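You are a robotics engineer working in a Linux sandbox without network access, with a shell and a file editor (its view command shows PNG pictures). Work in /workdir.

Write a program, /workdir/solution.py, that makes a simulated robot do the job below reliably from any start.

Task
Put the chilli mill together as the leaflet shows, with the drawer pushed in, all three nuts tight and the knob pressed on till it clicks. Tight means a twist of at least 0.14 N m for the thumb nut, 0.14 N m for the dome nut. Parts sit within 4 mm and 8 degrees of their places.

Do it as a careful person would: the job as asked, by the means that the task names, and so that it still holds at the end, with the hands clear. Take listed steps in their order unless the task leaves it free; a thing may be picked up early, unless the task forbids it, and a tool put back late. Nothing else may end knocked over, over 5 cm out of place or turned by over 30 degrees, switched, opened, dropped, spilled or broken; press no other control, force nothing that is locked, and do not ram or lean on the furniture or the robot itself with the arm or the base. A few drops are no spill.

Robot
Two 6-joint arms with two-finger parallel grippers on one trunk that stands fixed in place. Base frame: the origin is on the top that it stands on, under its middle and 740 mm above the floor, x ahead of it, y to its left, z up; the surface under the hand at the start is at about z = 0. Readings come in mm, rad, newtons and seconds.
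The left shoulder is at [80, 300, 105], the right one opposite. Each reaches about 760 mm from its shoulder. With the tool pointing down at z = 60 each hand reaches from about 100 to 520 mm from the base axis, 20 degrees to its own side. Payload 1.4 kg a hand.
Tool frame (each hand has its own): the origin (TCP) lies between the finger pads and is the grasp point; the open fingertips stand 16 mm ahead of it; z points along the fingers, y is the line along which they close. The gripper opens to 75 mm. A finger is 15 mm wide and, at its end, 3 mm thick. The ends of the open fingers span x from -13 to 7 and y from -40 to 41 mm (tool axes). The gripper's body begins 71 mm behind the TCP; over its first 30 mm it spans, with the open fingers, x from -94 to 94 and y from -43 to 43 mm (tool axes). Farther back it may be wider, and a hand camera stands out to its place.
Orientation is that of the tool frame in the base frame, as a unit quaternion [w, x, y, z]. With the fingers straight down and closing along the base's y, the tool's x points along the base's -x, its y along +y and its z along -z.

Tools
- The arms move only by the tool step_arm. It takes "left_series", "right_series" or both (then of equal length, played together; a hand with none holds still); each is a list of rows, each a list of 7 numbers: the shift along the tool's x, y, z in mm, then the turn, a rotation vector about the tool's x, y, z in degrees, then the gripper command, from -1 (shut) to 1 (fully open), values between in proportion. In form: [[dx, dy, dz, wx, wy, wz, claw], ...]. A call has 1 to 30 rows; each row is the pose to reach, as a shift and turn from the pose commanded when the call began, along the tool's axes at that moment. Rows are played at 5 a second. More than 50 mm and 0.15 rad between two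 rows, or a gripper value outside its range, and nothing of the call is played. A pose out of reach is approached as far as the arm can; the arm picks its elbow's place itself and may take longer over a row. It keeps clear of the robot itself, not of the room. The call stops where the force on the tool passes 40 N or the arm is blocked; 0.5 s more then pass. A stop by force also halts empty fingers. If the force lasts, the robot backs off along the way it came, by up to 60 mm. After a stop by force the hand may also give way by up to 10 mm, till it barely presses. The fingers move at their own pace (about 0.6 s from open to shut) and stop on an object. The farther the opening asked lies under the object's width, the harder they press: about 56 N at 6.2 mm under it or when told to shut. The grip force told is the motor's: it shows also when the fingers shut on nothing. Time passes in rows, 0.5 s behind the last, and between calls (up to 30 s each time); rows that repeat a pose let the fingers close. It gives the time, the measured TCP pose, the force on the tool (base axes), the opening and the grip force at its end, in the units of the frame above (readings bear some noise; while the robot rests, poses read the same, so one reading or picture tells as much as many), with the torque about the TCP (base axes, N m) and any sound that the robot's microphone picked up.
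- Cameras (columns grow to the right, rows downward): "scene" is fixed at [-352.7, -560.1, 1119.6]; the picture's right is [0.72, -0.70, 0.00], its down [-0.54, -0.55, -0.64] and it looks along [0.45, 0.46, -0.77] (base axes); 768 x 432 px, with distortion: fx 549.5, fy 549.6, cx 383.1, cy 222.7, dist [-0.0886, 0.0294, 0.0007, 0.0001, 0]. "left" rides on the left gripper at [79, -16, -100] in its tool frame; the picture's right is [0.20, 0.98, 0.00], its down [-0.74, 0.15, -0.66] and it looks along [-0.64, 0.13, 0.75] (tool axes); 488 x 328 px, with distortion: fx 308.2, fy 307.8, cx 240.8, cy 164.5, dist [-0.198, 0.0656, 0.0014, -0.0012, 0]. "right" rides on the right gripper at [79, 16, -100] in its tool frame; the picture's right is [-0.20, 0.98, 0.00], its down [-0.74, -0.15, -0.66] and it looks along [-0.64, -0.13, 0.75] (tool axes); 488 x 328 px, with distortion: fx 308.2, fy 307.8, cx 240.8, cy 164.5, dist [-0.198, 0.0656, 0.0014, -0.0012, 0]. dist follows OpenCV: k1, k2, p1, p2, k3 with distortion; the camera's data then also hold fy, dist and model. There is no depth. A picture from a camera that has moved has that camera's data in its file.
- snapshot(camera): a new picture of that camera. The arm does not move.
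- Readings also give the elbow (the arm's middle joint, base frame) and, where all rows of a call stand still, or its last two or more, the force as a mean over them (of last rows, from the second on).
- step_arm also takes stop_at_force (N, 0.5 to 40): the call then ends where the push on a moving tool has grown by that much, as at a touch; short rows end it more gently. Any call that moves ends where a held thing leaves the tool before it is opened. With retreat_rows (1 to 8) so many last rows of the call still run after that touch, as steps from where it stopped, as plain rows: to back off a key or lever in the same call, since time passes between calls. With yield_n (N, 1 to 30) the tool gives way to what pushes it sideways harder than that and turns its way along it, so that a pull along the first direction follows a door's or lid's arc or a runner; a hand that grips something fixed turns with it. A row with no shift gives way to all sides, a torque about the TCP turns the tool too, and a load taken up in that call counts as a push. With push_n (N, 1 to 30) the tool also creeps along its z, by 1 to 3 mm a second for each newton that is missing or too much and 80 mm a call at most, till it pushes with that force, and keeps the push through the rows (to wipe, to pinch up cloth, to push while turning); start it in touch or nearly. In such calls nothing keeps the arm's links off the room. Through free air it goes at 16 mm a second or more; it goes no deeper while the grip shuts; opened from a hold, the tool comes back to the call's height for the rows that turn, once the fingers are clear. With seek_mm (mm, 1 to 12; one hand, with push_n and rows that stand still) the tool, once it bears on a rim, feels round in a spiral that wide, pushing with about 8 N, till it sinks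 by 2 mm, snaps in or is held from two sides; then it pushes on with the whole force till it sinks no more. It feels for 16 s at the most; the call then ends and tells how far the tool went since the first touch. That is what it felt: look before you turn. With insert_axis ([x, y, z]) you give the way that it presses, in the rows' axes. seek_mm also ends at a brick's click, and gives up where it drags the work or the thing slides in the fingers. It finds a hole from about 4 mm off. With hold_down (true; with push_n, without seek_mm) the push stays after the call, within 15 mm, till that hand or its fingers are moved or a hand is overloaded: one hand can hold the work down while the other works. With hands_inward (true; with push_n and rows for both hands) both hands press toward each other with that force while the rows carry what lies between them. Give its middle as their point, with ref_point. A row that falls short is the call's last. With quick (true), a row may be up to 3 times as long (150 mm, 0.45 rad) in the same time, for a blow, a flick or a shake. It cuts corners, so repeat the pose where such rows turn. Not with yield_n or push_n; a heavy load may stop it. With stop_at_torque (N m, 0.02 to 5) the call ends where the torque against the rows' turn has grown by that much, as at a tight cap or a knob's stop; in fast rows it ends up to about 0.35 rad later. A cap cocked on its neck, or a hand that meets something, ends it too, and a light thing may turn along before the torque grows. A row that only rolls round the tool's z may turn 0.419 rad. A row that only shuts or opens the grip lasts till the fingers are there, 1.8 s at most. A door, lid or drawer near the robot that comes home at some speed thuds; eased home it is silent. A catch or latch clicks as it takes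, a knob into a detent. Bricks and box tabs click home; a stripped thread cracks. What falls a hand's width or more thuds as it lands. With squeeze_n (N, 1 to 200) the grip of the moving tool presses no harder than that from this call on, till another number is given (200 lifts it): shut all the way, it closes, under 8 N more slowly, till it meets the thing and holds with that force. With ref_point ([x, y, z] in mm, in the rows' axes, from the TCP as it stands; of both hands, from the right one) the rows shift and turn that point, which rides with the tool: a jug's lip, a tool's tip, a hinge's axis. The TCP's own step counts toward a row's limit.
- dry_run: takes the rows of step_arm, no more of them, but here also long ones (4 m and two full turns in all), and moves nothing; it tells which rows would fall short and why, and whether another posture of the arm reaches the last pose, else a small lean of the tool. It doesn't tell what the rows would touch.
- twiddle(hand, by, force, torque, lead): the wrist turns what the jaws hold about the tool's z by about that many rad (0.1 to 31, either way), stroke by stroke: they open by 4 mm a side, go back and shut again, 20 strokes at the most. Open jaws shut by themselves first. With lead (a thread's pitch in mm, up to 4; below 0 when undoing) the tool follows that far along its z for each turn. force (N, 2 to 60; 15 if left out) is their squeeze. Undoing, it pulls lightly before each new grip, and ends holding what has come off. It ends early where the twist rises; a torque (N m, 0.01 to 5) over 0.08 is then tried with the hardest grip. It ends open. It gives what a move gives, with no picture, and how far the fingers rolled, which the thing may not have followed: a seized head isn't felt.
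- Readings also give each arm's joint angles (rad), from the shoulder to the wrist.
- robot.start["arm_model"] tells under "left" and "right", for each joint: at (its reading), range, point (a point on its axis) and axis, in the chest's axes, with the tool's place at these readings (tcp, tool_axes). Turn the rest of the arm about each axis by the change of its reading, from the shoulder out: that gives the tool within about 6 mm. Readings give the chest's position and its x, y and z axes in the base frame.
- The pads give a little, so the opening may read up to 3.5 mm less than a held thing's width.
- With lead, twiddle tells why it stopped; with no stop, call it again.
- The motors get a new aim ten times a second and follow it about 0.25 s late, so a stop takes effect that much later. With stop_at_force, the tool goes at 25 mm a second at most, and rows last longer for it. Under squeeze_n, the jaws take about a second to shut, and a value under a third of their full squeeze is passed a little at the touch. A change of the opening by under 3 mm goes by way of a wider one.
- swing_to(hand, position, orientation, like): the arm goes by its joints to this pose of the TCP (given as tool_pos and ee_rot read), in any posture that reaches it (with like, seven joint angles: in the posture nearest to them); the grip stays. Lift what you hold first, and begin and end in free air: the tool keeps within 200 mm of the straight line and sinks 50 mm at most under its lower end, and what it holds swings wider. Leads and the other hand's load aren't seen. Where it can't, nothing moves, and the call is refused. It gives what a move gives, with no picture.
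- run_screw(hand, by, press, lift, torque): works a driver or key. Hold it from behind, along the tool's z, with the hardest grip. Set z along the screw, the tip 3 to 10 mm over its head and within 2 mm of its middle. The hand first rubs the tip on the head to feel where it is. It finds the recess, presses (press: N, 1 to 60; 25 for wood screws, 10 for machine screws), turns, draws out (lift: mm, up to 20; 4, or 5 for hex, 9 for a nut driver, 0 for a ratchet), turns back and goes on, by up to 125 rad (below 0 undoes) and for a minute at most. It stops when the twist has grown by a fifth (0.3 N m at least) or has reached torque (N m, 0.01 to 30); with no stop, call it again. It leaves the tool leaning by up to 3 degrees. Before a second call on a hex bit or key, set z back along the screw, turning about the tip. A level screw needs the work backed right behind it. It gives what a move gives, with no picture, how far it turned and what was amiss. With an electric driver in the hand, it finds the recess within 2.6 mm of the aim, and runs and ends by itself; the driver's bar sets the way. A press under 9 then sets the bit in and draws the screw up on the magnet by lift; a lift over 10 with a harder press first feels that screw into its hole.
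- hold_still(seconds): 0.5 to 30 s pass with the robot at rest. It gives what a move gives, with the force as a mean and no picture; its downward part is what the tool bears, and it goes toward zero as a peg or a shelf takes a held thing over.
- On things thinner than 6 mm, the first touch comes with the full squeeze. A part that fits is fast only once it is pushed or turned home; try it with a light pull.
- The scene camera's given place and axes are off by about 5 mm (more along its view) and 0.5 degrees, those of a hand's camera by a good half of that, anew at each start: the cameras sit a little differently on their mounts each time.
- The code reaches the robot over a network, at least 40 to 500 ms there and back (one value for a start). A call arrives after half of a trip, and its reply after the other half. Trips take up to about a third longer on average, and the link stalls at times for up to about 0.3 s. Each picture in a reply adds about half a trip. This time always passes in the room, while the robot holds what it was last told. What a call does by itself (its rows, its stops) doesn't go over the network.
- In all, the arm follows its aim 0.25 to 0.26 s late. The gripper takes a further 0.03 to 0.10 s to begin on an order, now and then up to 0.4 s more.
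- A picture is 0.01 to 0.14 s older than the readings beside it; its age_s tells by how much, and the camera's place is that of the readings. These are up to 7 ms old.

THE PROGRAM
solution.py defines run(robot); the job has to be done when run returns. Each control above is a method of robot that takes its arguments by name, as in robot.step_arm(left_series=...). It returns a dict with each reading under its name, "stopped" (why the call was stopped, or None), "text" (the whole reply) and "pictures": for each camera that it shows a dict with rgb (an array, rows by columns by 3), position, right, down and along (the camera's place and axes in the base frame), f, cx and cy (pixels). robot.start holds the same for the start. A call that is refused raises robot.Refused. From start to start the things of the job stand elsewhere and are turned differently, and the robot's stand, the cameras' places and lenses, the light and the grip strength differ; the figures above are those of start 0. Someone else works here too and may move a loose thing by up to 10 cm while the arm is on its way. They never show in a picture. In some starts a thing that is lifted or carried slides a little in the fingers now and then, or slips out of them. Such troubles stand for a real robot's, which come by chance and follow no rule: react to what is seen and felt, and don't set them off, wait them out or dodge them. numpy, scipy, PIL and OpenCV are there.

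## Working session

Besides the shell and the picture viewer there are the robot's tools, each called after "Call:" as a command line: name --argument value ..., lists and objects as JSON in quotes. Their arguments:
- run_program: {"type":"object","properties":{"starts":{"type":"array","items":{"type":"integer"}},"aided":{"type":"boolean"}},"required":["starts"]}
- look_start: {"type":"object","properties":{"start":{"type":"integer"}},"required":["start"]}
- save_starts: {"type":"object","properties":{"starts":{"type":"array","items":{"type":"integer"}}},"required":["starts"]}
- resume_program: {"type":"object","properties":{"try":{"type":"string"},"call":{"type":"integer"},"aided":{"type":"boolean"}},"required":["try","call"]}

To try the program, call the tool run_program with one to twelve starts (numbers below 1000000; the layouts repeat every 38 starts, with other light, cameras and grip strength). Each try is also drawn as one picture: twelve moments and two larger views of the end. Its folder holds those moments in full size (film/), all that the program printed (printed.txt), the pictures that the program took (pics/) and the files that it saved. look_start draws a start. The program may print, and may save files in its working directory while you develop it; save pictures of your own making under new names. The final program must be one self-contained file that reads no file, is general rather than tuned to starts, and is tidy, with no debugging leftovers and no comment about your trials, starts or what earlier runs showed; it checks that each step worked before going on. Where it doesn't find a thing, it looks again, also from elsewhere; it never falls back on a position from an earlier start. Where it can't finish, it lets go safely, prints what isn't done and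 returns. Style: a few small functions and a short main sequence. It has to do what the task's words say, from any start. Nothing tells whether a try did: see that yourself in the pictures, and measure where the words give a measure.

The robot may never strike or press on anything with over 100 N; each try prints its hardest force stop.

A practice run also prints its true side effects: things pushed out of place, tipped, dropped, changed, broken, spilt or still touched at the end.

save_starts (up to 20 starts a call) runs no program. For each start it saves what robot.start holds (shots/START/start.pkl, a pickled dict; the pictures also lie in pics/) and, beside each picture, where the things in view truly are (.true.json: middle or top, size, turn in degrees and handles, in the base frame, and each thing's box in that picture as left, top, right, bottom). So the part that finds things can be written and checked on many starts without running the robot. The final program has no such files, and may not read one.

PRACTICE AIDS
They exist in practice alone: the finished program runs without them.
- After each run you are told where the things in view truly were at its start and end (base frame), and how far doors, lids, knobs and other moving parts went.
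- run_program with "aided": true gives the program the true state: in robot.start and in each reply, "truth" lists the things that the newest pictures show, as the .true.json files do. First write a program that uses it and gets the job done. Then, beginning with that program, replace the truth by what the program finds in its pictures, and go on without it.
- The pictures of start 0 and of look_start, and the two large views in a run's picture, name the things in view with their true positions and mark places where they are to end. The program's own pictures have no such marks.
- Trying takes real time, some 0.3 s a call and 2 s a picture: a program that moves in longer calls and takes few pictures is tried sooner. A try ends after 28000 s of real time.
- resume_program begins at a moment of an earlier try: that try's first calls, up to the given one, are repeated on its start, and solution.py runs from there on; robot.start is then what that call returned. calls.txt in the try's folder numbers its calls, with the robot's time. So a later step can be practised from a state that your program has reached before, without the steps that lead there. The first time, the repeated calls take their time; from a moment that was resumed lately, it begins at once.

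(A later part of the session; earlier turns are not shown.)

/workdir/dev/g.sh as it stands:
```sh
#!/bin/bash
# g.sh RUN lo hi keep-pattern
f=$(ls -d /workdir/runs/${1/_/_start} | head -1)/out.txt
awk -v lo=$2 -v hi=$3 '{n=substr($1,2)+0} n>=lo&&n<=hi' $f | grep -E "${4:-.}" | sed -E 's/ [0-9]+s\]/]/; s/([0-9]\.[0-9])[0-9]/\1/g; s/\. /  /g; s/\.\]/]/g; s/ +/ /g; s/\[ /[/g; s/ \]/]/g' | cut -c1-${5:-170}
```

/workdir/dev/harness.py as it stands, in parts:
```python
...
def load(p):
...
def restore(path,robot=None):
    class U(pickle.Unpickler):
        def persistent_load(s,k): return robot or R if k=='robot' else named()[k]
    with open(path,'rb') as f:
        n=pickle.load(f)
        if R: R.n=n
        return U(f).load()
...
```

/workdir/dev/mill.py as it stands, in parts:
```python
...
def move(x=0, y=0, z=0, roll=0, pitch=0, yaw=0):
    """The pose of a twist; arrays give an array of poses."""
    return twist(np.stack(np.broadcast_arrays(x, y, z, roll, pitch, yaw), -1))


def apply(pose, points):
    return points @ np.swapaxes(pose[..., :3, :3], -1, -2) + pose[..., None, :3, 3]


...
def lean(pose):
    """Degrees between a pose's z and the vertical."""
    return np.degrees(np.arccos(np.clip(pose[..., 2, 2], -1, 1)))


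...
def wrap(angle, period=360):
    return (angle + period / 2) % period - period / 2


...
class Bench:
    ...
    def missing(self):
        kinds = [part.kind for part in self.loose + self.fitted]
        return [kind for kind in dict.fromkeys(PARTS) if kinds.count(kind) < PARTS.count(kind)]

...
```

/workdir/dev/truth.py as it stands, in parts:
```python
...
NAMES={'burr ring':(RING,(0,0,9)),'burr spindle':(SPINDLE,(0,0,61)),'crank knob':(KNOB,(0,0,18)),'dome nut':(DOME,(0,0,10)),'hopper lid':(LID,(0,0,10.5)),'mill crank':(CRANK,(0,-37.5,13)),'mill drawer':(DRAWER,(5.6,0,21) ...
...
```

```bash
cd /workdir/dev; cat src/65_search.py src/70_handle.py
```

```text
# ---------------------------------------------------------------- searching

def find_mill(bench):
    """Place the case and its board by the scene camera, with the arms swung aside if they hide it."""
    def fit_at(pivot):
        for play in (45, 6):
            edges = view.edges([Thing(CASE, pivot), Thing(BOARD, pivot @ BOARD_UNDER_CASE)])
            fit = fit_edges(view, edges, pivot, spread(play, play, 0.1, 0.02, 0.02, 1.5), guesses=1 + play // 40)
            pivot = pivot @ twist(fit.twist)
        return pivot, fit

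    for swivel in (0, 0.7, -0.5, 1.3):
        for arm in bench.arms:
            arm.follow(arm.line(move(z=max(200 - arm.tool[2, 3], 0)) @ arm.tool, 150))
            arm.follow(np.r_[swivel * np.sign(arm.base[1]), arm.read[1:]])
        view = View(bench.robot.snapshot(camera='scene')['pictures']['scene'])
        view.near = bench.fixtures() + [thing for arm in bench.arms for thing in arm.body()]
        pose, fit = max((fit_at(move(x, y, BOARD_TOP)) for x in (240, 380) for y in range(-600, 601, 100)),
                        key=lambda option: option[1].evidence)
        if fit.support > 0.5 and fit.length > 700:
            bench.case, bench.board = Thing(CASE, pose), Thing(BOARD, pose @ BOARD_UNDER_CASE)
            return
    raise Trouble('the mill is not found')


def outlooks(bench, arm, reaches):
    """Postures above all that may stand on the board, with the hand as steep as the wrist allows."""
    wrists = [(0, 0)] + [(s * yaw, s * roll) for s in (1, -1) for yaw in (0, -0.45) for roll in (0.7, 1.3, 1.85)]
    joints = np.array([straight + (swivel, 0, 0, 0, *wrist) for swivel in np.arange(-1.75, 1.8, 0.35) for wrist in wrists
                       for straight in arm.nearest(move(*arm.base) @ move(np.array(reaches), 0, 180, pitch=180))])
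    return joints[bench.posture_cost(arm, joints, OPEN, bench.obstacles() + [Thing(UNSEEN, bench.board.pose)]) < 5]


def clearness(bench, arm, joints, spots):
    """How well, from 0 to 1, the hand's camera shows spots from each of these postures."""
    cameras = arm.tool_at(joints) @ arm.mount
    local = apply(inv(cameras), spots)
    x, y, z = np.moveaxis(local, -1, 0)
    eyes, distance = cameras[:, None, :3, 3], norm(local, axis=-1)
    clear = (abs(x) < 0.8 * z) & (abs(y) < 0.5 * z) & (distance < 560)
    cover = np.concatenate([apply(inv(arm.mount) @ t.pose, t.shape.faces) for t in hand_cover(np.eye(4), OPEN)])
    clear[clear] = ~hidden(local[clear], cover)
    for share in (0.06, 0.12, 0.2, 0.3):
        clear[clear] = bench.case.distance((spots + share * (eyes - spots))[clear]) > 0
    steepness = (eyes - spots)[..., 2] / distance
    return clear * np.interp(distance, (380, 560), (1, 0)) * np.interp(steepness, (0.35, 0.6), (0, 1))


def sweep(bench, reaches):
    """Pictures from one outlook after another, each chosen to show the most of what is still unseen."""
    spots = table_grid(bench, 25).reshape(-1, 3)
    on_case = spots[:, 2] > CASE_TOP
    want = 1 / (1 + np.maximum(bench.board.distance(spots), 0) / 100)
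    want += sum(8 * np.exp(-norm((spots - part.middle)[:, :2], axis=1) / 70) for part in bench.lost)
    want *= np.min([thing.distance(spots) for thing in bench.fixtures()], 0) > 0
    want /= want.sum()
    options = [(arm, outlooks(bench, arm, reaches)) for arm in bench.near_arms()]
    options = [(arm, *option) for arm, joints in options for option in zip(joints, clearness(bench, arm, joints, spots))]

    def gain(arm, joints, shows):
        worth = shows @ want * (1 if arm.error.any() else 0.3) + 0.5 * shows[on_case].mean() * (not arm.error.any())
        return worth / (1 + 0.25 * abs(joints - arm.read).max())

    while options:
        gains = [gain(*option) for option in options]
        if max(gains) < 0.008:
            return
        arm, joints, shows = options.pop(np.argmax(gains))
        with suppress(Trouble):
            make_room(bench, arm)
            arm.set_opening(OPEN)
            arm.follow(bench.route(arm, joints), rest=1)
            want *= 1 - 0.9 * shows
            yield look(bench, arm)


def table_grid(bench, pitch):
    """Points just over the surfaces on which parts may lie."""
    x, y = np.meshgrid(np.arange(-290, 182, pitch), np.arange(-480, 481, pitch))
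    points = apply(bench.board.pose, np.stack([x, y, 0 * x], -1))
    points[..., 2] = bench.level(points) + 9
    return points


def oddness(bench, view, grid):
    """From 0 to 1, how full of unexplained edges a picture is at points of the grid; NaN where they are hidden."""
    contrast = np.sqrt(sum(view.gradients[:2]))
    edgy = np.clip(contrast - 0.7 - 2 * np.median(contrast), 0, 1)
    known = np.zeros(edgy.shape, np.uint8)
    for middle, extent in view.edges([bench.board, *bench.things(), *view.cover]):
        cv2.polylines(known, [np.int32(view.pixels(middle + np.outer((-0.6, 0.6), extent)).round())], False, 1, 7)
    points = grid.reshape(-1, 3)
    seen = view.unhidden(points, bench.obstacles() + view.cover + view.near) & (norm(points - view.pose[:3, 3], axis=1) < 620)
    seen = cv2.erode(np.float32(seen.reshape(grid.shape[:2])), np.ones((3, 3)))
    odd = view.sample(cv2.GaussianBlur(edgy * (1 - known), (0, 0), 1.5), view.pixels(grid))
    share = cv2.GaussianBlur(seen, (0, 0), 2.2)
    return np.where(share > 0.6, cv2.GaussianBlur(odd * seen, (0, 0), 2.2), np.nan)


@cache
def rests(kind):
    """The tilts in which a part can lie, upright first; a small one may also lean on something."""
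    tilt, turn = np.meshgrid(np.arange(0, 181, 3), np.arange(0, 360 / kind.symmetry, 15))
    poses, points = move(pitch=tilt) @ move(yaw=turn), kind.shape.points[::3]
    height = (poses[..., 2, :3] @ (points.mean(0) - points).T).max(-1)
    stable = (height <= minimum_filter(height, (5, 9), mode=('wrap', 'nearest'))) & (tilt > 0) & ((tilt < 180) | (turn == 0))
    return [move(), *poses[stable], *(move(pitch=angle) for angle in (30, 55, 125) if kind.shape.radius < 26)]


def likeness(view, kind, points):
    """From 0 to 1, how well the pixels that show each of the points match a kind's colour."""
    play = (0.12, 0.18, 0.6) + abs(np.array(kind.tint)) * (0.3, 0.25, 0.1)
    return np.exp(-np.square((view.tints(points) - kind.tint) / play).sum(1))


def rough_fits(bench, view, spot, kind, tipped):
    """A quick fit near a spot for each way in which a part may lie."""
    shape, ray, play = kind.shape, view.pose[:3, 3] - spot, 0.45 * kind.shape.radius
    for tilt in rests(kind)[:None if tipped else 1]:
        for yaw in np.arange(0, 360 / (kind.symmetry if abs(tilt[2, 2]) > 0.999 else 1), 18 if shape.radius > 40 else 30):
            part = Thing(shape, bench.resting(shape, move(*spot, yaw=yaw) @ tilt @ move(*-shape.middle)), kind)
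            part.pose = move(*ray[:2] * (part.middle - spot)[2] / ray[2]) @ part.pose
            pivot, edges = move(*part.middle), view.edges([part])
            stride = len(edges) // 70 + 1
            fit = fit_edges(view, edges[::stride] * [[1], [stride]], pivot, spread(play, play, 2, 4, 4, 7), guesses=1)
            part.pose = bench.resting(shape, pivot @ twist(fit.twist) @ inv(pivot) @ part.pose)
            yield part, fit


def match(bench, view, spot, kind, tipped):
    """The part of a kind that best explains a spot by its edges and its colour, with its fit."""
    options = sorted(rough_fits(bench, view, spot, kind, tipped), key=lambda option: -option[1].evidence)[:3 + 2 * tipped]
    for index, (part, fit) in enumerate(options):
        if fit.support > 0.24:
            part.pose, fit = fit_thing(view, part, spread(4, 4, 3, 5, 5, 5), bench.things(), guesses=1)
        points = apply(part.pose, kind.shape.points[::3])
        seen = view.unhidden(points, bench.things() + view.cover + view.near)
        fit.support *= min(1, 0.5 + 1.7 * likeness(view, kind, points[seen]).mean()) if seen.any() else 0
        fit.support -= 0.03 * (lean(part.pose) > 20)
        fit.share = seen.mean()
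        options[index] = part, fit
    return max(options, key=lambda option: option[1].evidence)


def identify(bench, view, spot, tipped):
    """The missing part that best explains a spot, and how sure that is."""
    x, y = np.meshgrid(*[np.arange(-18, 19, 3)] * 2)
    patch = spot + np.c_[x.ravel(), y.ravel(), 0 * x.ravel()]
    options = [match(bench, view, spot, kind, tipped) for kind in bench.missing() if (likeness(view, kind, patch) > 0.4).mean() > 0.06]
    part, fit = max(options, key=lambda option: option[1].evidence, default=(None, None))
    if not part or any(other.distance(part.middle) < 4 and other.shape.radius >= part.shape.radius for other in bench.loose):
        return None, 0
    return part, fit.support * min(1, 0.4 + 0.8 * fit.share)


def recognise(bench, view, bare, close_to=None):
    """Add the missing parts that a picture shows, and mark in bare where it shows none. Give the odd spots that are left."""
    grid, tried = table_grid(bench, 4), []
    for part in bench.loose:
        if view.unhidden(apply(part.pose, part.shape.points[::5]), view.cover + [bench.case]).mean() > 0.7:
            track(bench, view, part, 4)
    while True:
        odd = oddness(bench, view, grid)
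        bare |= odd < 0.02
        odd = np.nan_to_num(odd) * ~bare
        peaks = (odd > 0.1) & (odd >= maximum_filter(odd, 13))
        for spot in grid[peaks][np.argsort(-odd[peaks])]:
            if all(norm(spot - other) > 20 for other in tried):
                tried.append(spot)
                close = close_to is not None and norm(spot - close_to) < 60
                part, sureness = identify(bench, view, spot, close)
                if sureness > (0.46 if close else 0.55):
                    bench.loose = [other for other in bench.loose if part.distance(other.middle) > 2] + [part]
                    break
        else:
            return list(grid[peaks])


def search(bench, done):
    """Look for the missing parts till done: where they were lost, all over the table, then closely at what is doubtful."""
    def examine(point, looks):
        used = []
        with suppress(Trouble):
            while len(used) < looks and not done():
                used.append(close_look(bench, point, used))
                recognise(bench, used[-1], bare, point)

    for reaches in ((210, 290, 380), (250, 330, 420)):
        bare, doubts = np.zeros(table_grid(bench, 4).shape[:2], bool), []
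        for part in bench.lost:
            examine(part.middle * (1, 1, 0) + (0, 0, bench.level(part.middle) + 9), 1)
        for view in sweep(bench, reaches) if not done() else ():
            doubts += [(view, spot) for spot in recognise(bench, view, bare)]
            if done():
                break
        doubts = [(view, spot) for view, spot in doubts if not bare.ravel()[norm(table_grid(bench, 4) - spot, axis=2).argmin()]
                  and all(part.distance(spot) > 12 for part in bench.things())]
        seen = []
        for _, spot in sorted(doubts, key=lambda doubt: -identify(bench, *doubt, True)[1]) if not done() else ():
            if len(seen) < 8 and all(norm(spot - other) > 45 for other in seen) and all(part.distance(spot) > 12 for part in bench.loose):
                seen.append(spot)
                examine(spot, 2 if len(seen) < 4 else 1)
        bench.lost = [part for part in bench.lost if part.kind in bench.missing()]
        if done():
            return [spot for _, spot in doubts]
    return []


def survey(bench):
    """Find the mill, its parts, and what else stands beside the board."""
    find_mill(bench)
    for spot in search(bench, lambda: not bench.missing()):
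        if bench.board.distance(spot) > 25 and all(part.distance(spot) > 50 for part in bench.loose):
            bench.clutter.append(Thing(CLUTTER, move(*spot[:2])))


def locate(bench, kind):
    """The loose parts of a kind, looked for anew if none is known."""
    def known():
        return [part for part in bench.loose if part.kind is kind]

    if not known():
        search(bench, known)
    if not known():
        raise Trouble('the %s is not found' % kind.name)
    return known()
# ---------------------------------------------------------------- handling

def regard_load(bench, arm):
    """Check that the load is still held, and correct the grip from a new picture."""
    load = arm.load
    if abs(arm.opening + 1 - load.kind.width) > 5:
        raise Trouble('the %s is not in the fingers' % load.kind.name)
    view, others = look(bench, arm), without(bench.things(), load)
    pad = arm.tool @ move(z=PAD)
    down = unit(-pad[2, :3] * (1, 0, 1))
    slips = [(1.5, 0, move())] + [(5, 0.1 + slide / 600 + abs(swing) / 900, move(*slide * down, pitch=swing))
                                  for swing in (0, 20, -20, 45, -45) for slide in (0, 10, 20, 30)]
    best = 0.25
    for play, handicap, slip in slips:
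        prior = spread(play, 0.4, play, 0.5, 1.5 * play, 0.5)
        prior[3:, 3:] += 9 * np.outer(load.pose[2, :3] @ pad[:3, :3], load.pose[2, :3] @ pad[:3, :3])
        pose, fit = fit_thing(view, Thing(load.shape, pad @ slip @ inv(pad) @ load.pose, load.kind), prior, others, pad)
        if fit.support - handicap > best and fit.length > 60:
            best, arm.grip = fit.support - handicap, inv(arm.tool) @ pose
        if best > 0.42:
            break
    load.pose = arm.tool @ arm.grip


def check_grip(bench, carry):
    """Make sure that the load sits in the fingers about as planned."""
    arm = carry.arm
    regard_load(bench, arm)
    slip = untwist(move(z=-PAD) @ arm.grip @ carry.tool @ move(z=PAD))
    if norm(slip[:3]) > 7 or norm(slip[3:]) > 16:
        raise Trouble('the %s has slid in the fingers' % arm.load.kind.name)


def approach(bench, part, carry):
    """Bring the open hand before a part; tell whether that lies as it was planned for."""
    arm, expected = carry.arm, part.pose
    openings = np.minimum(part.kind.width + np.array([26, 20, 16, 12]), OPEN)
    joints, obstacles = arm.joints_for(part.pose @ carry.tool)[None], without(bench.obstacles(), part)
    arm.set_opening(min(openings, key=lambda opening: bench.posture_cost(arm, joints, opening, obstacles)[0] - opening / 20))
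    part.failed.append((carry, 6, 25))
    travel(bench, arm, move(z=12) @ part.pose @ carry.tool @ move(z=-38))
    if not track(bench, look(bench, arm), part, 5):
        bench.forget(part)
        return False
    change = untwist(inv(expected) @ part.pose)
    if norm(change[:3]) > 12 or norm(change[3:]) > 15:
        part.failed.clear()
    return bool(part.failed)


def take(bench, part, carry):
    arm = carry.arm
    for _ in range(3):
        arm.settle(arm.line(part.pose @ carry.tool, 70), 1.5)
        track(bench, look(bench, arm), part, 2)
        off = untwist(inv(part.pose @ carry.tool) @ arm.tool)
        if norm(off[:3]) < 2.2:
            break
    arm.set_opening(0, squeeze_n=200)
    arm.load, arm.grip = part, inv(carry.tool @ twist(off * (1, 0, 1, 0, 1, 0)))
    arm.follow(arm.line(move(z=30) @ arm.tool))
    check_grip(bench, carry)


def align(bench, arm, pose, within):
    """Bring the load to a pose in the air, by sight."""
    for _ in range(4):
        arm.settle(arm.line(pose @ inv(arm.grip), 60), 0.8 * within)
        regard_load(bench, arm)
        miss = norm((arm.load.pose - pose)[:3, 3] * (1, 1, 0.4))
        if miss < within + 0.4:
            return
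    if miss > within + 2.5:
        raise Trouble('the %s cannot be lined up' % arm.load.kind.name)


def steer(arm, poses, **options):
    """Take the load through poses, whatever it touches."""
    return arm.follow(arm.nearest(poses @ inv(arm.grip), arm.grip[:3, 3]), **options)


def let_go(bench, arm):
    """Open the hand and draw it back along the line that leaves the most room."""
    arm.load = None
    arm.set_opening(arm.opening + 15)
    tool, obstacles = arm.tool, bench.obstacles() + arm.twin.body()
    back, up = -tool[:3, 2], np.array([0, 0, 1])
    level = unit((back - 0.3 * tool[:3, 0]) * (1, 1, 0))

    def cost(path):
        points, radii, room = arm.balls(path, arm.opening)
        on_the_way = np.minimum(bench.crowding(points, radii, room, obstacles), 30).mean()
        return on_the_way + 0.1 * min(bench.crowding(points[-1], radii, room + 16, obstacles), 300) + len(path) / 10

    paths = [arm.line(move(*length * unit(way)) @ tool, 70) for length in (40, 70)
             for way in (back + 0.15 * up, back + up, up, back + level, level + 0.3 * up)]
    arm.follow(min(paths, key=cost), rest=1)


def set_down(bench, arm, pose):
    """Put the load on the board, and see how it comes to rest."""
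    part = arm.load
    travel(bench, arm, move(z=25) @ pose @ inv(arm.grip))
    regard_load(bench, arm)
    align(bench, arm, move(z=6) @ pose, 2)
    steer(arm, move(z=np.array([4, 2, 0, -1, -1.5])) @ pose)
    let_go(bench, arm)
    part.failed.clear()
    if not track(bench, look(bench, arm), part, 4):
        bench.forget(part)


def put_by(bench, arm):
    """Set the load down wherever the grip that the hand has allows."""
    part = arm.load
    poses = np.array([held for held, _ in stopovers(bench, part, (0, 0.8 * part.kind.tipping, 90))])
    costs = bench.posture_cost(arm, arm.joints_for(poses @ inv(arm.grip)), OPEN, without(bench.obstacles(), part))
    set_down(bench, arm, poses[np.argmin(costs + lean(poses) / 3 + norm((poses - part.pose)[:, :3, 3], axis=1) / 100)])


def choose(bench, parts, goal, rise, aside=False):
    """The part and the carry that cost the least, among those that the robot allows."""
    for _ in range(30):
        part, carry = min(((part, plan(bench, part, goal, rise, aside)) for part in parts), key=lambda o: o[1].cost)
        if carry.cost >= BLOCKED:
            break
        make_room(bench, carry.arm)
        if carry.arm.allows(part.pose @ carry.tool):
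            return part, carry
        part.failed.append((carry, BLOCKED, 9))
    raise Trouble('no grip on the %s leads to its place' % parts[0].kind.name)


def fetch(bench, kind, goal, rise):
    """Pick up a part with a grip that suits its goal, gripping it anew on the way if need be."""
    for _ in range(7):
        part, carry = choose(bench, locate(bench, kind), goal, rise)
        if approach(bench, part, carry):
            take(bench, part, carry)
            if carry.final:
                return carry
            set_down(bench, carry.arm, carry.goal)
    raise Trouble('the %s cannot be picked up' % kind.name)


def recover(bench):
    """After a mishap, get both hands empty and clear."""
    for arm in bench.arms:
        part = arm.load
        if part in bench.loose and abs(arm.opening + 1 - part.kind.width) < 5:
            if bench.case.distance(part.pose[:3, 3] * (1, 1, 0) + (0, 0, 50)) < 0 and part.pose[2, 3] < 220:
                steer(arm, move(z=np.arange(0, bench.case.pose[2, 3] + 220 - part.pose[2, 3], 6)) @ part.pose)
            with suppress(Trouble):
                put_by(bench, arm)
        if arm.load in bench.loose:
            bench.forget(arm.load)
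        if arm.load or bench.crowding(*arm.balls(arm.read, arm.opening), bench.things()) >= BLOCKED:
            let_go(bench, arm)
```

```bash
cd /workdir/dev; cat src/80_fit.py src/90_main.py; cat harness.py
```

```text
# ---------------------------------------------------------------- fitting

@dataclass
class Gate:
    """A height over its seat at which a part may catch, and how it is wobbled to get past."""
    height: float
    radius: float = 0
    tilt: float = 0
    turn: float = 0
    depth: float = 6        # how far it can go on below


@dataclass
class Seat:
    """Where a kind of part belongs in the case's frame, and what lies on its way there."""
    kind: Kind
    place: tuple
    gates: tuple = ()
    proud: float = 0        # how high it rests before it is screwed or pressed home
    hover: float = 5


def wobble(gate, above, vigour, skid):
    """Poses over the seat that come down on a gate and circle there, low side first, making up for the skid."""
    fall = np.arange(above, 2, -3)[1:]
    row = np.arange(-len(fall), 30)
    angle = row * np.pi / (5 if gate.tilt else 3)
    radius = gate.radius * np.interp(row, (2, 6, 20, 28), (0, 0.6, 1, 0)) * vigour
    tilt = gate.tilt * np.interp(row, (2, 5, 18, 27), (0, 1, 1, 0))
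    x, y = np.outer(skid, np.interp(row, (0, 4, 22, 29), (0, -3, -3.5, 0))) + radius * [np.cos(angle), np.sin(angle)]
    z = np.r_[fall, np.interp(range(30), (0, 4, 22, 29), (1, -3.5, -4, -gate.depth - 3))]
    return move(x, y, gate.height + z, -tilt * np.sin(angle), tilt * np.cos(angle),
                gate.turn * radius / gate.radius * np.sin(row * np.pi / 7))


def work_down(bench, arm, goal, seat):
    """Lower the load onto its seat through one gate after the other."""
    def height():
        return (inv(goal) @ arm.load.pose)[2, 3]

    for gate in seat.gates:
        first = gate is seat.gates[0]
        if not gate.radius:
            align(bench, arm, goal @ move(z=gate.height + 6), 2)
            continue
        for attempt in range(7):
            if height() < gate.height - 2.5:
                break
            if attempt == 6:
                raise Trouble('the %s does not go down' % seat.kind.name)
            if attempt or first or height() > gate.height + 12:
                align(bench, arm, goal @ move(z=gate.height + (seat.hover if first else 4)), 1)
            skid = (arm.skid(arm.load.pose[:3, 3]) @ goal[:3, :3])[:2]
            steer(arm, goal @ wobble(gate, height() - gate.height, 1 + 0.2 * attempt, skid))
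            regard_load(bench, arm)


def bring(bench, seat, goal):
    """Fetch a part and lower it onto its seat; the hand still holds it."""
    rise = seat.gates[0].height + seat.hover + 6
    carry = fetch(bench, seat.kind, goal, rise)
    travel(bench, carry.arm, carry.goal @ move(z=rise + 14) @ inv(carry.arm.grip))
    check_grip(bench, carry)
    work_down(bench, carry.arm, carry.goal, seat)
    return carry


def seated(bench, view, part, seat):
    """Tell whether a picture shows a part at a pose."""
    part.pose = seat
    if track(bench, view, part, 2):
        off = untwist(inv(seat) @ part.pose)
        return norm(off[:3]) < 3.5 and norm(off[3:5]) < 6


def release(bench, carry, proud=0):
    """Let go of a part on its seat, and check that it stays there."""
    part, seat = carry.arm.load, carry.goal @ move(z=proud)
    let_go(bench, carry.arm)
    view = look(bench, carry.arm)
    if not seated(bench, view, part, seat) and not seated(bench, close_look(bench, part.middle, [view]), part, seat):
        if part.pose is seat:
            bench.forget(part)
        raise Trouble('the %s is not on its seat' % part.kind.name)
    bench.loose.remove(part)
    bench.fitted.append(part)
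    if part.kind is not CRANK:
        part.pose = seat
    return part


def fit_part(bench, seat):
    return release(bench, bring(bench, seat, bench.case.pose @ move(*seat.place)), seat.proud)


def clear_lane(bench):
    """Set aside what stands in the drawer's way."""
    lane = Thing(DRAWER_LANE, bench.case.pose)
    for part in list(bench.loose):
        if part.kind is not DRAWER and lane.distance(apply(part.pose, part.shape.points)).min() < 0:
            _, carry = choose(bench, [part], bench.case.pose @ move(z=170), 20, aside=True)
            if not approach(bench, part, carry):
                raise Trouble("the %s is in the drawer's way" % part.kind.name)
            take(bench, part, carry)
            set_down(bench, carry.arm, carry.goal)


def slide_in(bench, arm, home):
    """Set the drawer's rear end on the ledge, put one corner into the case and then the other."""
    rear = move(65)
    mouth = home @ move(-25)
    for side in (-1, 1, -1, 1):
        row = np.arange(30)
        x = np.interp(row, (0, 3, 9, 17, 22, 29), (-14, -12, -1, 3, 10, 28))
        y = np.interp(row, (9, 16, 20, 26), (-6, 4, 4, 0)) * side
        z = np.interp(row, (0, 4, 20, 29), (4, -2.5, -2, 0.5))
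        yaw = np.interp(row, (15, 22), (-11, 0)) * side + np.interp(row, (19, 22, 29), (0, 2.5, 0)) * (-1) ** row
        poses = mouth @ move(x, y, z, yaw=yaw) @ move(pitch=np.interp(row, (16, 24), (3, 0))) @ inv(rear)
        align(bench, arm, poses[0], 1.5)
        steer(arm, poses)
        regard_load(bench, arm)
        if (inv(mouth) @ arm.load.pose @ rear)[0, 3] > 15:
            return
    raise Trouble('the drawer does not go in')


def push_home(bench, drawer, home):
    """Push the drawer in by its pull with shut fingers."""
    start, end = (pose @ move(-66) for pose in (drawer.pose @ move(-3), home @ move(8)))
    (tools, costs), obstacles = grips(PULL), without(bench.obstacles(), drawer)
    for pose in (start, end):
        costs = bench.stance_costs(PULL, pose, 0, obstacles, costs)
    side, *grip = cheapest(costs)
    arm, tool = bench.arms[side], tools[tuple(grip)]
    arm.set_opening(0)
    travel(bench, arm, move(z=30) @ start @ tool)
    look(bench, arm)
    arm.settle(arm.line(start @ tool))
    arm.follow(arm.line(end @ move(4) @ tool, 25))
    arm.follow(arm.line(move(z=10) @ end @ move(-20) @ tool))


def fit_drawer(bench, seat):
    home = bench.case.pose @ move(*seat.place)
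    drawer = locate(bench, DRAWER)[0]
    if norm((inv(home) @ drawer.pose)[:3, 3] - (-35, 0, 0)) > 45 or abs((drawer.pose - home)[2, 3]) > 7:
        clear_lane(bench)
        carry = fetch(bench, DRAWER, home @ move(-64), 20)
        arm, drawer = carry.arm, carry.arm.load
        travel(bench, arm, home @ move(-108, 0, 20) @ inv(arm.grip))
        check_grip(bench, carry)
        slide_in(bench, arm, home)
        let_go(bench, arm)
        track(bench, look(bench, arm), drawer, 3)
    push_home(bench, drawer, home)
    drawer.pose = home
    if not track(bench, close_look(bench, apply(home, np.array([[-45, 0, 22]]))[0]), drawer, 3):
        bench.forget(drawer)
        raise Trouble('the drawer is not seen in the case')
    if (inv(home) @ drawer.pose)[0, 3] < -2.5:
        raise Trouble('the drawer is not pushed in')
    drawer.pose = home
    bench.loose.remove(drawer)
    bench.fitted.append(drawer)


def best_stroke(bench, kind, pose, obstacles):
    """The arm and the tool poses, in the nut's frame, of the longest clockwise turn that there is room for."""
    tools, own = grips(kind)
    costs = bench.stance_costs(kind, pose, 0, obstacles, 1.5 * own) + BLOCKED * np.array([bool(arm.load) for arm in bench.arms])[:, None, None, None]
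    worst = np.maximum.accumulate([np.roll(costs, steps, 1) for steps in range(19)])
    steps, side, *grip = cheapest(worst + 80 / (np.arange(19) + 0.01)[:, None, None, None, None])
    if worst[(steps, side, *grip)] >= BLOCKED or steps < 3:
        raise Trouble('there is no room to turn the %s' % kind.name)
    return bench.arms[side], move(yaw=-np.linspace(0, 10 * steps, steps // 2 + 2)) @ tools[tuple(grip)]


def stroke(arm, turn, width):
    """Open, swing back, grip lightly and turn along these joint rows."""
    back = turn[np.argmin(norm(turn - arm.read, axis=1))::-1]
    aims = arm.ahead(np.concatenate([[arm.read], back, [turn[0]] * 4, turn[1:]]))
    claws = np.where(np.arange(len(aims)) < len(back) + 3, 2 * (width + 9) / OPEN - 1, -1)
    return arm.command(aims, claws, squeeze_n=14, quick=True)


def nut_height(bench, arm, nut, goal):
    """How far over its seat a new picture shows the nut."""
    bench.fitted.remove(nut)
    view = look(bench, arm)
    pose, fit = fit_thing(view, nut, spread(1, 1, 1.5, 0.5, 0.5, 1), bench.things())
    bench.fitted.append(nut)
    if fit.support > 0.3:
        nut.pose = goal @ move(z=(inv(goal) @ pose)[2, 3])
    return (inv(goal) @ nut.pose)[2, 3]


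def screw_down(bench, nut, goal):
    """Run a nut down in light, quick strokes, then tighten it till two slow ones in a row meet the torque."""
    arm, tools = best_stroke(bench, nut.kind, goal, without(bench.obstacles(), nut))
    height, width = (inv(goal) @ nut.pose)[2, 3], nut.kind.width
    arm.set_opening(width + 14)
    travel(bench, arm, goal @ move(z=height + 15) @ tools[0] @ move(z=-25))
    look(bench, arm)
    arm.settle(arm.line(goal @ move(z=height) @ tools[0]))
    for count in range(60):
        reply = stroke(arm, arm.nearest(goal @ move(z=height - 0.3) @ tools), width)
        if count % 2 or height < 2.5 or reply['stopped']:
            height = nut_height(bench, arm, nut, goal)
        if height < 1.2 or abs(arm.opening + 1 - width) > 5:
            break
    angles = np.arange(2, min((len(tools) - 2) * 20, 110), 3.0)
    tight = 0
    for _ in range(16):
        pose = goal @ move(z=max(height - 0.3, 0))
        turn = arm.nearest(pose @ tools)
        arm.set_opening(width + 10)
        arm.follow(turn[np.argmin(norm(turn - arm.read, axis=1))::-1])
        height = nut_height(bench, arm, nut, goal)
        arm.settle(arm.line(pose @ tools[0]))
        arm.set_opening(0, squeeze_n=200)
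        if abs(arm.opening + 1 - width) > 5:
            break
        reply = arm.follow(arm.nearest(pose @ move(yaw=-angles) @ tools[0]), stop_at_torque=0.25)
        tight = tight + 1 if reply['stopped'] and abs(arm.opening + 1 - width) < 5 else 0
        if tight == 2:
            break
    let_go(bench, arm)
    if tight < 2 or nut_height(bench, arm, nut, goal) > 2.5:
        raise Trouble('the %s does not get tight' % nut.kind.name)


def fitted_at(bench, seat):
    """The part on a seat, fitted now if it is not there yet."""
    place = bench.case.pose @ move(*seat.place)
    there = [part for part in bench.fitted if part.kind is seat.kind and norm((part.pose - place)[:3, 3]) < 15]
    return there[0] if there else fit_part(bench, seat)


def fit_thumb_nut(bench, seat):
    screw_down(bench, fitted_at(bench, seat), bench.case.pose @ move(*seat.place))


def crank_pin(bench):
    """The crank, and the pose of its pin's foot."""
    crank = next(part for part in bench.fitted if part.kind is CRANK)
    return crank, move(*bench.case.pose[:2, 3], crank.pose[2, 3], yaw=heading(crank.pose)) @ move(y=-78.1)


def fit_dome_nut(bench, seat):
    """The spindle turns freely, so the right hand holds the crank while the left one screws."""
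    nut, goal = fitted_at(bench, seat), bench.case.pose @ move(*seat.place)
    (crank, pin), (tools, own), holder = crank_pin(bench), grips(CRANK_PIN), bench.arms[1]
    turning = [Thing(HAND, goal @ move(z=20, yaw=yaw) @ move(pitch=150)) for yaw in (-20, -90)]
    costs = bench.stance_costs(CRANK_PIN, pin, 20, without(bench.obstacles(), crank) + turning, own)[1]
    if costs.min() >= BLOCKED:
        raise Trouble('the crank cannot be held')
    tool = tools[cheapest(costs)]
    holder.set_opening(30)
    travel(bench, holder, move(z=15) @ pin @ tool @ move(z=-30))
    track(bench, look(bench, holder), crank, 4)
    holder.settle(holder.line(crank_pin(bench)[1] @ tool))
    holder.set_opening(0, squeeze_n=200)
    holder.load, holder.grip = crank, inv(holder.tool) @ crank.pose
    if abs(holder.opening + 1 - CRANK_PIN.width) > 4:
        raise Trouble('the crank cannot be held')
    screw_down(bench, nut, goal)
    let_go(bench, holder)
    track(bench, look(bench, holder), crank, 4)


def press(arm, force):
    """Press the load straight down with a force, then ease off."""
    here = arm.read
    strain = arm.strain(here, arm.load.pose[:3, 3], (0, 0, -force))
    shares = np.array([0.3, 0.6, 0.8, 1, 1, 1, 0.5, 0])[:, None]
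    return arm.command(here + shares * strain + arm.lead(here, shares * np.clip(strain / 0.01, -1, 1)))


def turn_crank(bench, arm):
    """Turn the crank by the knob in the hand till it points as in the leaflet."""
    crank, axis = crank_pin(bench)[0], bench.case.pose
    for _ in range(4):
        x, y = (inv(axis) @ arm.load.pose)[:2, 3]
        angle = np.degrees(np.arctan2(x, -y))
        crank.pose = axis @ move(z=(crank.pose - axis)[2, 3], yaw=angle)
        if abs(angle) < 3:
            return
        arc = axis @ move(yaw=-np.linspace(0, angle, int(abs(angle) / 1.5) + 3)) @ inv(axis) @ arm.load.pose
        steer(arm, frame(np.broadcast_to(arm.load.pose[:3, :3], (len(arc), 3, 3)), arc[:, :3, 3]))
        regard_load(bench, arm)
    raise Trouble('the crank does not turn')


def fit_knob(bench, seat):
    """Press the knob on till it is heard to snap, or is seen to be home after a firm press."""
    carry = bring(bench, seat, crank_pin(bench)[1] @ move(z=5.4))
    arm = carry.arm
    for force in (6, 12, 18, 24, 30):
        snapped = press(arm, force).get('heard') in ('snap', 'click')
        regard_load(bench, arm)
        if (arm.load.pose - carry.goal)[2, 3] < (3 if snapped else 1.5 if force > 12 else -np.inf):
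            turn_crank(bench, arm)
            carry.goal = frame(carry.goal[:3, :3], (crank_pin(bench)[1] @ move(z=5.4))[:3, 3])
            return release(bench, carry)
    raise Trouble('the knob does not click')


# ---------------------------------------------------------------- the job

STEPS = (
    (fit_drawer, Seat(DRAWER, (-30, 0, 21.5))),
    (fit_part, Seat(SPINDLE, (0, 0, 66), (Gate(6.3, 2.5, 6),), hover=12)),
    (fit_part, Seat(RING, (0, 0, 72.3), (Gate(116), Gate(7.2, 2.5, 6, depth=7)))),
    (fit_part, Seat(HOPPER, (0, 0, 79.8), (Gate(109), Gate(18.5, 4.5, depth=19)))),
    (fit_thumb_nut, Seat(NUT, (0, 66, 84.3), (Gate(13.7, 3.5),), proud=7)),
    (fit_thumb_nut, Seat(NUT, (0, -66, 84.3), (Gate(13.7, 3.5),), proud=7)),
    (fit_part, Seat(LID, (0, 0, 132.4), (Gate(55.5, 2, depth=18), Gate(33, 3, depth=20), Gate(5.5, 3, 2, depth=5)))),
    (fit_part, Seat(SPACER, (0, 0, 153.3), (Gate(34.6, 2, depth=18), Gate(12.3, 3, depth=13)))),
    (fit_part, Seat(CRANK, (0, 0, 164.3), (Gate(23.6, 3, depth=10), Gate(11.1, 2.5, 2, 12, 11)))),
    (fit_dome_nut, Seat(DOME, (0, 0, 177), (Gate(10.9, 3.5),), proud=6)),
    (fit_knob, Seat(KNOB, (0, -78.1, 169.7), (Gate(20.5, 3.5, depth=12),))),
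)


def persist(bench, step, *arguments):
    """Do a step, starting it anew after each mishap; tell whether it worked."""
    for _ in range(8):
        try:
            step(bench, *arguments)
            return True
        except Trouble as trouble:
            print(trouble)
            with suppress(Trouble):
                recover(bench)
    return False


def run(robot):
    bench, left = Bench(robot), list(STEPS)
    if persist(bench, survey):
        while left and persist(bench, *left[0]):
            left.pop(0)
        for arm in bench.arms:
            persist(bench, make_room, arm)
    print('not done: ' + ', '.join(seat.kind.name for _, seat in left) if left else 'the mill is put together')
import os,sys,pickle,time,io
import numpy as np, cv2
import mill
np.set_printoptions(precision=2,suppress=True,linewidth=170)
class Rec:
    def __init__(s,robot,n0=0):
        s._r=robot; s.start=robot.start; s.Refused=robot.Refused; s.n=n0; s.f=open('log.pkl','wb'); s.t0=time.time(); s.c0=time.process_time(); s.sim=robot.start.get('time',0); s.pic=None; s.out=open('out.txt','w',buffering=1)
        pickle.dump(('start',{},robot.start,0),s.f); os.makedirs('ov',exist_ok=True)
    def __getattr__(s,n):
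        f=getattr(s._r,n)
        def g(**k):
            flush(); t=time.time(); r=f(**k); s.n+=1; s.sim=r.get('time',s.sim); s.last=r
            q=dict(r)
            if 'pictures' in q: q['pictures']={c:{a:(b if a!='rgb' else cv2.imencode('.png',b)[1]) for a,b in p.items()} for c,p in q['pictures'].items()}
            pickle.dump((n,k,q,time.time()-t),s.f); s.f.flush()
            if r.get('stopped'): log('STOP',n,r['stopped'])
            ex=extra(r)
            if ex and n!='snapshot': log('  text:',ex)
            return r
        return g
def extra(r):
    return ' | '.join(l for l in r.get('text','').split('\n') if l and not l.startswith(('left_','right_','time:','chest','left joints','right joints')))[:400]
def load(p):
    out=[]
    with open(p+'/log.pkl','rb') as f:
        while True:
            try: e=pickle.load(f)
            except (EOFError,pickle.UnpicklingError): return out
            for q in e[2].get('pictures',{}).values():
                if q['rgb'].ndim<3: q['rgb']=cv2.imdecode(q['rgb'],1)
            out.append(e)
R=None; OV={}
def log(*a):
    if R is None: print(*a)
    else: print('[%d %.0fs]'%(R.n,R.sim),*[('%.2f'%x if isinstance(x,float) else x) for x in a],file=R.out)
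def flush():
    for v,n,items in OV.values(): cv2.imwrite('ov/%03d.jpg'%n,overlay(v,items),[1,88])
    OV.clear()
def overlay(v,items,k=2):
    im=cv2.resize((255*(v.rgb[...,::-1]/255)**.75).astype(np.uint8),None,fx=k,fy=k,interpolation=cv2.INTER_CUBIC)
    for uv,s in items:
        for p in ((uv+.5)*k-.5).round().astype(int):
            if 0<=p[0]<im.shape[1] and 0<=p[1]<im.shape[0]: im[p[1],p[0]]=(0,255,0) if s>.3 else (0,0,255)
    return im[::-1,::-1] if v.size[0]<600 else im
def mark(view,pts,s=1):
    OV.setdefault(id(view),(view,R.n if R else 0,[]))[2].append((view.pixels(pts),s))
_fit=mill.fit_edges
QUIET=[False]
def fit_edges(view,edges,pivot,prior,guesses=2,start=None):
    f=_fit(view,edges,pivot,prior,guesses,start)
    if R and len(edges) and not QUIET[0] and (start is not None or sys._getframe(1).f_code.co_name!='fit_thing'):
        mark(view,mill.apply(pivot@mill.twist(f.twist)@mill.inv(pivot),edges[:,0]),f.support)
    return f
mill.fit_edges=fit_edges
def named():
    d={k:v for k,v in vars(mill).items() if isinstance(v,(mill.Shape,mill.Kind))}
    d.update({k+'.shape':v.shape for k,v in d.items() if isinstance(v,mill.Kind)}); return d
def save(name,obj):
    ids={id(v):k for k,v in named().items()}
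    class P(pickle.Pickler):
        def persistent_id(s,o): return 'robot' if o is R else ids.get(id(o))
    with open('ck_%s.pkl'%name,'wb') as f: pickle.dump(R.n,f); P(f).dump(obj)
    log('CHECKPOINT',name)
def restore(path,robot=None):
    class U(pickle.Unpickler):
        def persistent_load(s,k): return robot or R if k=='robot' else named()[k]
    with open(path,'rb') as f:
        n=pickle.load(f)
        if R: R.n=n
        return U(f).load()
def begin(robot):
    global R; R=Rec(robot); return R
def end():
    flush(); print('calls',R.n,'sim %.0f real %.0f cpu %.0f'%(R.sim,time.time()-R.t0,time.process_time()-R.c0))
def trace(*names):
    """log calls of mill functions"""
    def wrapf(n,f):
        def g(*a,**k):
            r=f(*a,**k); log(n,[x.kind.name for x in a if isinstance(x,mill.Thing) and x.kind],'->',r if not isinstance(r,mill.Carry) else '%s %.1f tilt %.0f az %.0f'%(r.arm.side,r.cost,180-mill.lean(r.tool),np.degrees(np.arctan2(*(-(r.goal@r.tool)[1::-1,0]))))); return r
        return g
    for n in names: setattr(mill,n,wrapf(n,getattr(mill,n)))
_ft=mill.fit_thing
def fit_thing(view,thing,*a,**k):
    p,f=_ft(view,thing,*a,**k)
    if not QUIET[0]: log('   fit',thing.kind.name if thing.kind else '','s%d l%d'%(100*f.support,f.length),f.twist,'at',p[:3,3],'lean %.1f yaw %.1f'%(mill.lean(p),mill.heading(p)))
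    return p,f
mill.fit_thing=fit_thing
_sight=mill.Arm.sight
def sight(s,*a,**k):
    f=_sight(s,*a,**k)
    if f.length: log('   sight',s.side,'s%d l%d'%(100*f.support,f.length),f.twist)
    return f
mill.Arm.sight=sight
def state(a,tag=''):
    r=R.last; log(tag,'tcp',a.tool[:3,3],'w',a.opening,'F',np.array(r.get(a.side+'_contact_force',[])),'T',np.array(r.get(a.side+'_wrist_torque',[])),*(('load',a.load.pose[:3,3],'lean %.1f'%mill.lean(a.load.pose)) if a.load else ()))
def truth(name):
    for t in R.last.get('truth',[]):
        if name in t['name']: log('   TRUTH',t['name'],t['centre'],t['yaw'],t['tilt'])
_settle=mill.Arm.settle
def settle(s,path,*a,**k):
    n=R.n; _settle(s,path,*a,**k); log('     settle',R.n-n,'miss',(s.forward(s.read)-s.forward(path[-1]))[:3,3],'slack %.2f'%s.slack(s.read).min())
mill.Arm.settle=settle
START=int(os.getcwd().split('start')[-1].split('_')[0]) if 'runs/' in os.getcwd() else None
```

```bash
cd /workdir/dev; cat truth.py; ls /workdir/runs/019_start1; for s in 1 7 9 13 15 20 22 27 30 31 35 37; do echo "== $s"; ./g.sh 019_$s 0 9999 'SEARCHED|STEP|DONE|TROUBLE' 60 | tr '\n' ';' ; echo; done
```

```text
import json,glob,numpy as np
import mill; from mill import *
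NAMES={'burr ring':(RING,(0,0,9)),'burr spindle':(SPINDLE,(0,0,61)),'crank knob':(KNOB,(0,0,18)),'dome nut':(DOME,(0,0,10)),'hopper lid':(LID,(0,0,10.5)),'mill crank':(CRANK,(0,-37.5,13)),'mill drawer':(DRAWER,(5.6,0,21)),'mill hopper':(HOPPER,(0,0,29)),'spacer ring':(SPACER,(0,0,5.5)),'thumb nut':(NUT,(0,0,7.5))}
def shot_truth(s):
    out=[]
    for f in sorted(glob.glob(f'/workdir/shots/{s}/pics/*.true.json')):
        out+=json.load(open(f))['things']
    return out
def from_truth(b,truth):
    seen=set(); b.loose=[]
    for t in truth:
        key=(t['name'],*np.round(t['centre']))
        if key in seen: continue
        seen.add(key); P=move(*t['centre'],yaw=wrap(t['yaw']+90))
        if t['name']=='mill case': b.case=Thing(CASE,P@move(5.5,0,-49))
        elif 'board' in t['name']: b.board=Thing(BOARD,P@move(z=-5))
        elif t['name'] in NAMES:
            k,c=NAMES[t['name']]
            if t.get('tilt'): P=move(*t['centre'])@move(pitch=-t['tilt'])@move(yaw=wrap(t['yaw']+90))
            b.loose.append(Thing(k.shape,P@move(*-np.array(c)),k))
        elif 'dish' in t['name']: b.clutter.append(Thing(Shape(box(-62,62,-100,100,0,35),step=50),move(*t['centre'][:2])))
calls.txt
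ck_0.pkl
ck_S.pkl
film
film.png
log.pkl
out.txt
ov
pics
printed.txt
solution.py
== 1
[0] STEP S;[62] SEARCHED ['lid [312 239 21] lean 0', 'spindle [356 156 ;[62] DONE S;[62] STEP 0 drawer;[64] TROUBLE no grip on the drawer leads to its place;[64] TROUBLE no grip on the drawer leads to its place;[64] TROUBLE no grip on the drawer leads to its place;
== 7
[0] STEP S;[32] SEARCHED ['burr ring [153 -53 19] lean 2', 'dome nut [4;[32] DONE S;[32] STEP 0 drawer;[56] TROUBLE the left arm does not get to its place;[106] TROUBLE the drawer has slid in the fingers;[227] DONE 0 drawer;
== 9
[0] STEP S;[21] SEARCHED ['drawer [391 271 32] lean 0', 'spacer ring [3;[21] DONE S;[21] STEP 0 drawer;[53] DONE 0 drawer;
== 13
[0] STEP S;[42] SEARCHED ['hopper [368 -63 37] lean 1', 'spindle [395 2;[42] DONE S;[42] STEP 0 drawer;[99] DONE 0 drawer;
== 15
[0] STEP S;[32] SEARCHED ['drawer [351 245 31] lean 1', 'spacer ring [2;[32] DONE S;[32] STEP 0 drawer;[62] TROUBLE the right arm does not get to its place;[93] TROUBLE the right arm does not get to its place;[149] DONE 0 drawer;
== 20
[0] STEP S;[40] SEARCHED ['dome nut [423 -105 20] lean 0', 'lid [449 87;[40] DONE S;[40] STEP 0 drawer;[75] TROUBLE the right arm does not get to its place;[83] TROUBLE the right arm does not get to its place;[278] TROUBLE the drawer cannot be picked up;
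== 22
[0] STEP S;[50] SEARCHED ['spacer ring [283 381 9] lean 0', 'crank [460;[50] DONE S;[50] STEP 0 drawer;[82] DONE 0 drawer;
== 27
[0] STEP S;[32] SEARCHED ['spacer ring [446 452 15] lean 0', 'knob [460;[32] DONE S;[32] STEP 0 drawer;[160] TROUBLE the left arm does not get to its place;[187] SEARCHED ['spacer ring [445 452 15] lean 0', 'knob [46;[216] DONE 0 drawer;
== 30
[0] STEP S;[48] SEARCHED ['hopper [431 -355 39] lean 0', 'crank [477 -7;[48] DONE S;[48] STEP 0 drawer;[62] TROUBLE the burr ring has slid in the fingers;[112] DONE 0 drawer;
== 31
[0] STEP S;[21] SEARCHED ['hopper [446 -119 41] lean 0', 'crank [130 -8;[21] DONE S;[21] STEP 0 drawer;[87] DONE 0 drawer;
== 35
[0] STEP S;[129] SEARCHED ['hopper [366 -52 38] lean 1', 'spacer ring [;[129] DONE S;[129] STEP 0 drawer;[181] DONE 0 drawer;
== 37
[0] STEP S;[44] SEARCHED ['lid [408 416 21] lean 0', 'dome nut [464 158;[44] DONE S;[44] STEP 0 drawer;[217] TROUBLE the drawer cannot be picked up;[367] TROUBLE the drawer cannot be picked up;[528] TROUBLE the drawer cannot be picked up;
```

```bash
cd /workdir/dev; cat > sv.py <<'EOF'
import sys,pickle,glob,os
import harness as H
from truth import *
class Fake:
    def __init__(s,st): s.start=st; s.Refused=Exception
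for d in sys.argv[1:]:
    d='/workdir/runs/'+d.replace('_','_start')
    L=H.load(d)
    if not os.path.exists(d+'/ck_0.pkl'): print(d,'no ck'); continue
    n=pickle.load(open(d+'/ck_0.pkl','rb'))
    b=H.restore(d+'/ck_0.pkl',Fake(L[0][2]))
    tr={}
    for e in L[:n+1]:
        for t in e[2].get('truth',[]): 
            tr[(t['name'],*np.round(np.array(t['centre'])/15))]=t
    case=[t for t in tr.values() if t['name']=='mill case'][0]
    out=[]
    P=move(*case['centre'],yaw=wrap(case['yaw']+90))@move(5.5,0,-49)
    off=(b.case.pose-P)[:3,3]
    for p in b.loose:
        c=[t for t in tr.values() if t['name'] in NAMES and NAMES[t['name']][0] is p.kind]
        if not c: out.append(p.kind.name+' no truth'); continue
        m=apply(p.pose,np.array([NAMES[c[0]['name']][1]],float))[0]-off
        t=min(c,key=lambda t:norm(m-t['centre']))
        e=norm(m-t['centre']); dl=abs(lean(p.pose)-t['tilt'])
        if e>6 or dl>8: out.append('%s err %s lean %.0f/%d'%(p.kind.name,(m-t['centre']).round(),lean(p.pose),t['tilt']))
    print(d[-7:],'n',n,'sim %.0f'%L[n][2]['time'],'case off',off.round(),'missing',[k.name for k in b.missing()],'clutter',len(b.clutter),out)
EOF
OPENBLAS_NUM_THREADS=1 python sv.py 019_{1,7,9,13,15,20,22,27,30,31,35,37}
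```

```text
Traceback (most recent call last):
  File "/workdir/dev/sv.py", line 27, in <module>
    print(d[-7:],'n',n,'sim %.0f'%L[n][2]['time'],'case off',off.round(),'missing',[k.name for k in b.missing()],'clutter',len(b.clutter),out)
                                  ~~~~~~~^^^^^^^^
KeyError: 'time'
```

```bash
cd /workdir/dev; ./g.sh 019_20 40 130 'plan|approach|load|settle|TROUBLE|let go' 150 | head -70
```

```text
[40] plan ['thumb nut'] -> left 5.2 tilt 8 az -120
[41] plan ['thumb nut'] -> left 5.2 tilt 8 az -110
[42] plan ['thumb nut'] -> left 5.2 tilt 8 az -100
[46] approach ['thumb nut'] -> True
[51] settle 5 miss [0.0 0.4 -0.0] slack 0.6
[55] load thumb nut [-124.2 8.3 29.3 -0.2 -0.3 -1.5] spindle[395 205 71] y-90 t0 nut[214 -238 18] y-70 t0 nut[191 68 47] y64 t1 nut[432 -103 20] y-59 
[57] load thumb nut [-12.4 183.4 24.5 0.6 0.1 -0.6] spindle[395 205 71] y-90 t0 nut[214 -238 18] y-70 t0 nut[303 240 42] y66 t0 nut[432 -103 20] y-59 
[58] settle 1 miss [-0.7 0.5 -0.5] slack 0.5
[59] load thumb nut [-11.5 182.5 5.1 0.2 0.1 0.1] spindle[395 205 71] y-90 t0 nut[214 -238 18] y-70 t0 nut[304 238 22] y66 t0 nut[432 -103 20] y-59 t0
[60] settle 1 miss [-0.0 1.1 -0.9] slack 0.5
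[61] load thumb nut [-11.5 182.1 5.0 0.1 0.1 0.7] spindle[395 205 71] y-90 t0 nut[214 -238 18] y-70 t0 nut[304 238 22] y67 t0 nut[432 -103 20] y-59 t0
[64] let go [300.6 244.3 66.8]
[65] plan ['crank'] -> right 5.3 tilt 0 az -70
[70] approach ['crank'] -> True
[75] TROUBLE the right arm does not get to its place
[75] plan ['crank'] -> right 5.3 tilt 0 az -50
[78] approach ['crank'] -> True
[83] TROUBLE the right arm does not get to its place
[83] plan ['crank'] -> left 5.4 tilt 8 az -80
[88] approach ['crank'] -> True
[90] settle 2 miss [1.2 0.5 0.4] slack 0.2
[94] load crank [-186.7 -94.7 21.0 -11.4 -3.0 136.1] spindle[395 205 71] y-90 t0 crank[153 -7 46] y47 t10 knob[248 -310 28] y51 t0
[96] load crank [47.8 311.6 24.7 1.2 0.3 31.1] spindle[395 205 71] y-90 t0 crank[383 339 47] y-58 t1 knob[248 -310 28] y51 t0
[98] settle 2 miss [-0.8 -0.6 -1.1] slack 0.4
[99] load crank [49.1 309.3 4.0 -0.1 0.3 30.2] spindle[395 205 71] y-90 t0 crank[384 337 28] y-59 t2 knob[248 -310 28] y51 t0
[101] settle 2 miss [0.8 -0.8 -0.3] slack 0.4
[102] load crank [51.4 310.7 5.6 -0.4 -0.1 30.4] spindle[395 205 71] y-90 t0 crank[386 341 30] y-59 t2 knob[248 -310 28] y51 t0
[105] let go [362.1 371.5 68.4]
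[106] plan ['drawer'] -> left 0.2 tilt 15 az -0
[107] plan ['drawer'] -> left 5.1 tilt 15 az -90
[111] approach ['drawer'] -> True
[113] settle 2 miss [-0.1 0.0 -1] slack 0.4
[116] settle 2 miss [0.1 -0.2 0.0] slack 0.4
[119] settle 2 miss [0.5 0.7 -0.1] slack 0.4
[123] load drawer [-84.5 288.8 31.3 0.0 0.0 117.5] drawer[230 354 61] y28 t0 spindle[395 205 71] y-90 t0
[125] load drawer [-49.0 272.7 24.3 -0.3 -0.3 90.2] drawer[266 339 55] y0 t1 spindle[395 205 71] y-90 t0
[127] settle 2 miss [-0.7 -0.4 -0.4] slack 0.3
[128] load drawer [-53.7 272.7 5.4 0.3 0.3 89.8] drawer[262 339 36] y0 t0 spindle[395 205 71] y-90 t0
[129] settle 1 miss [-0.0 -1.1 0.5] slack 0.3
[130] load drawer [-51.6 272.8 6.3 0.0 0.0 89.9] drawer[264 339 37] y0 t0 spindle[395 205 71] y-90 t0
```

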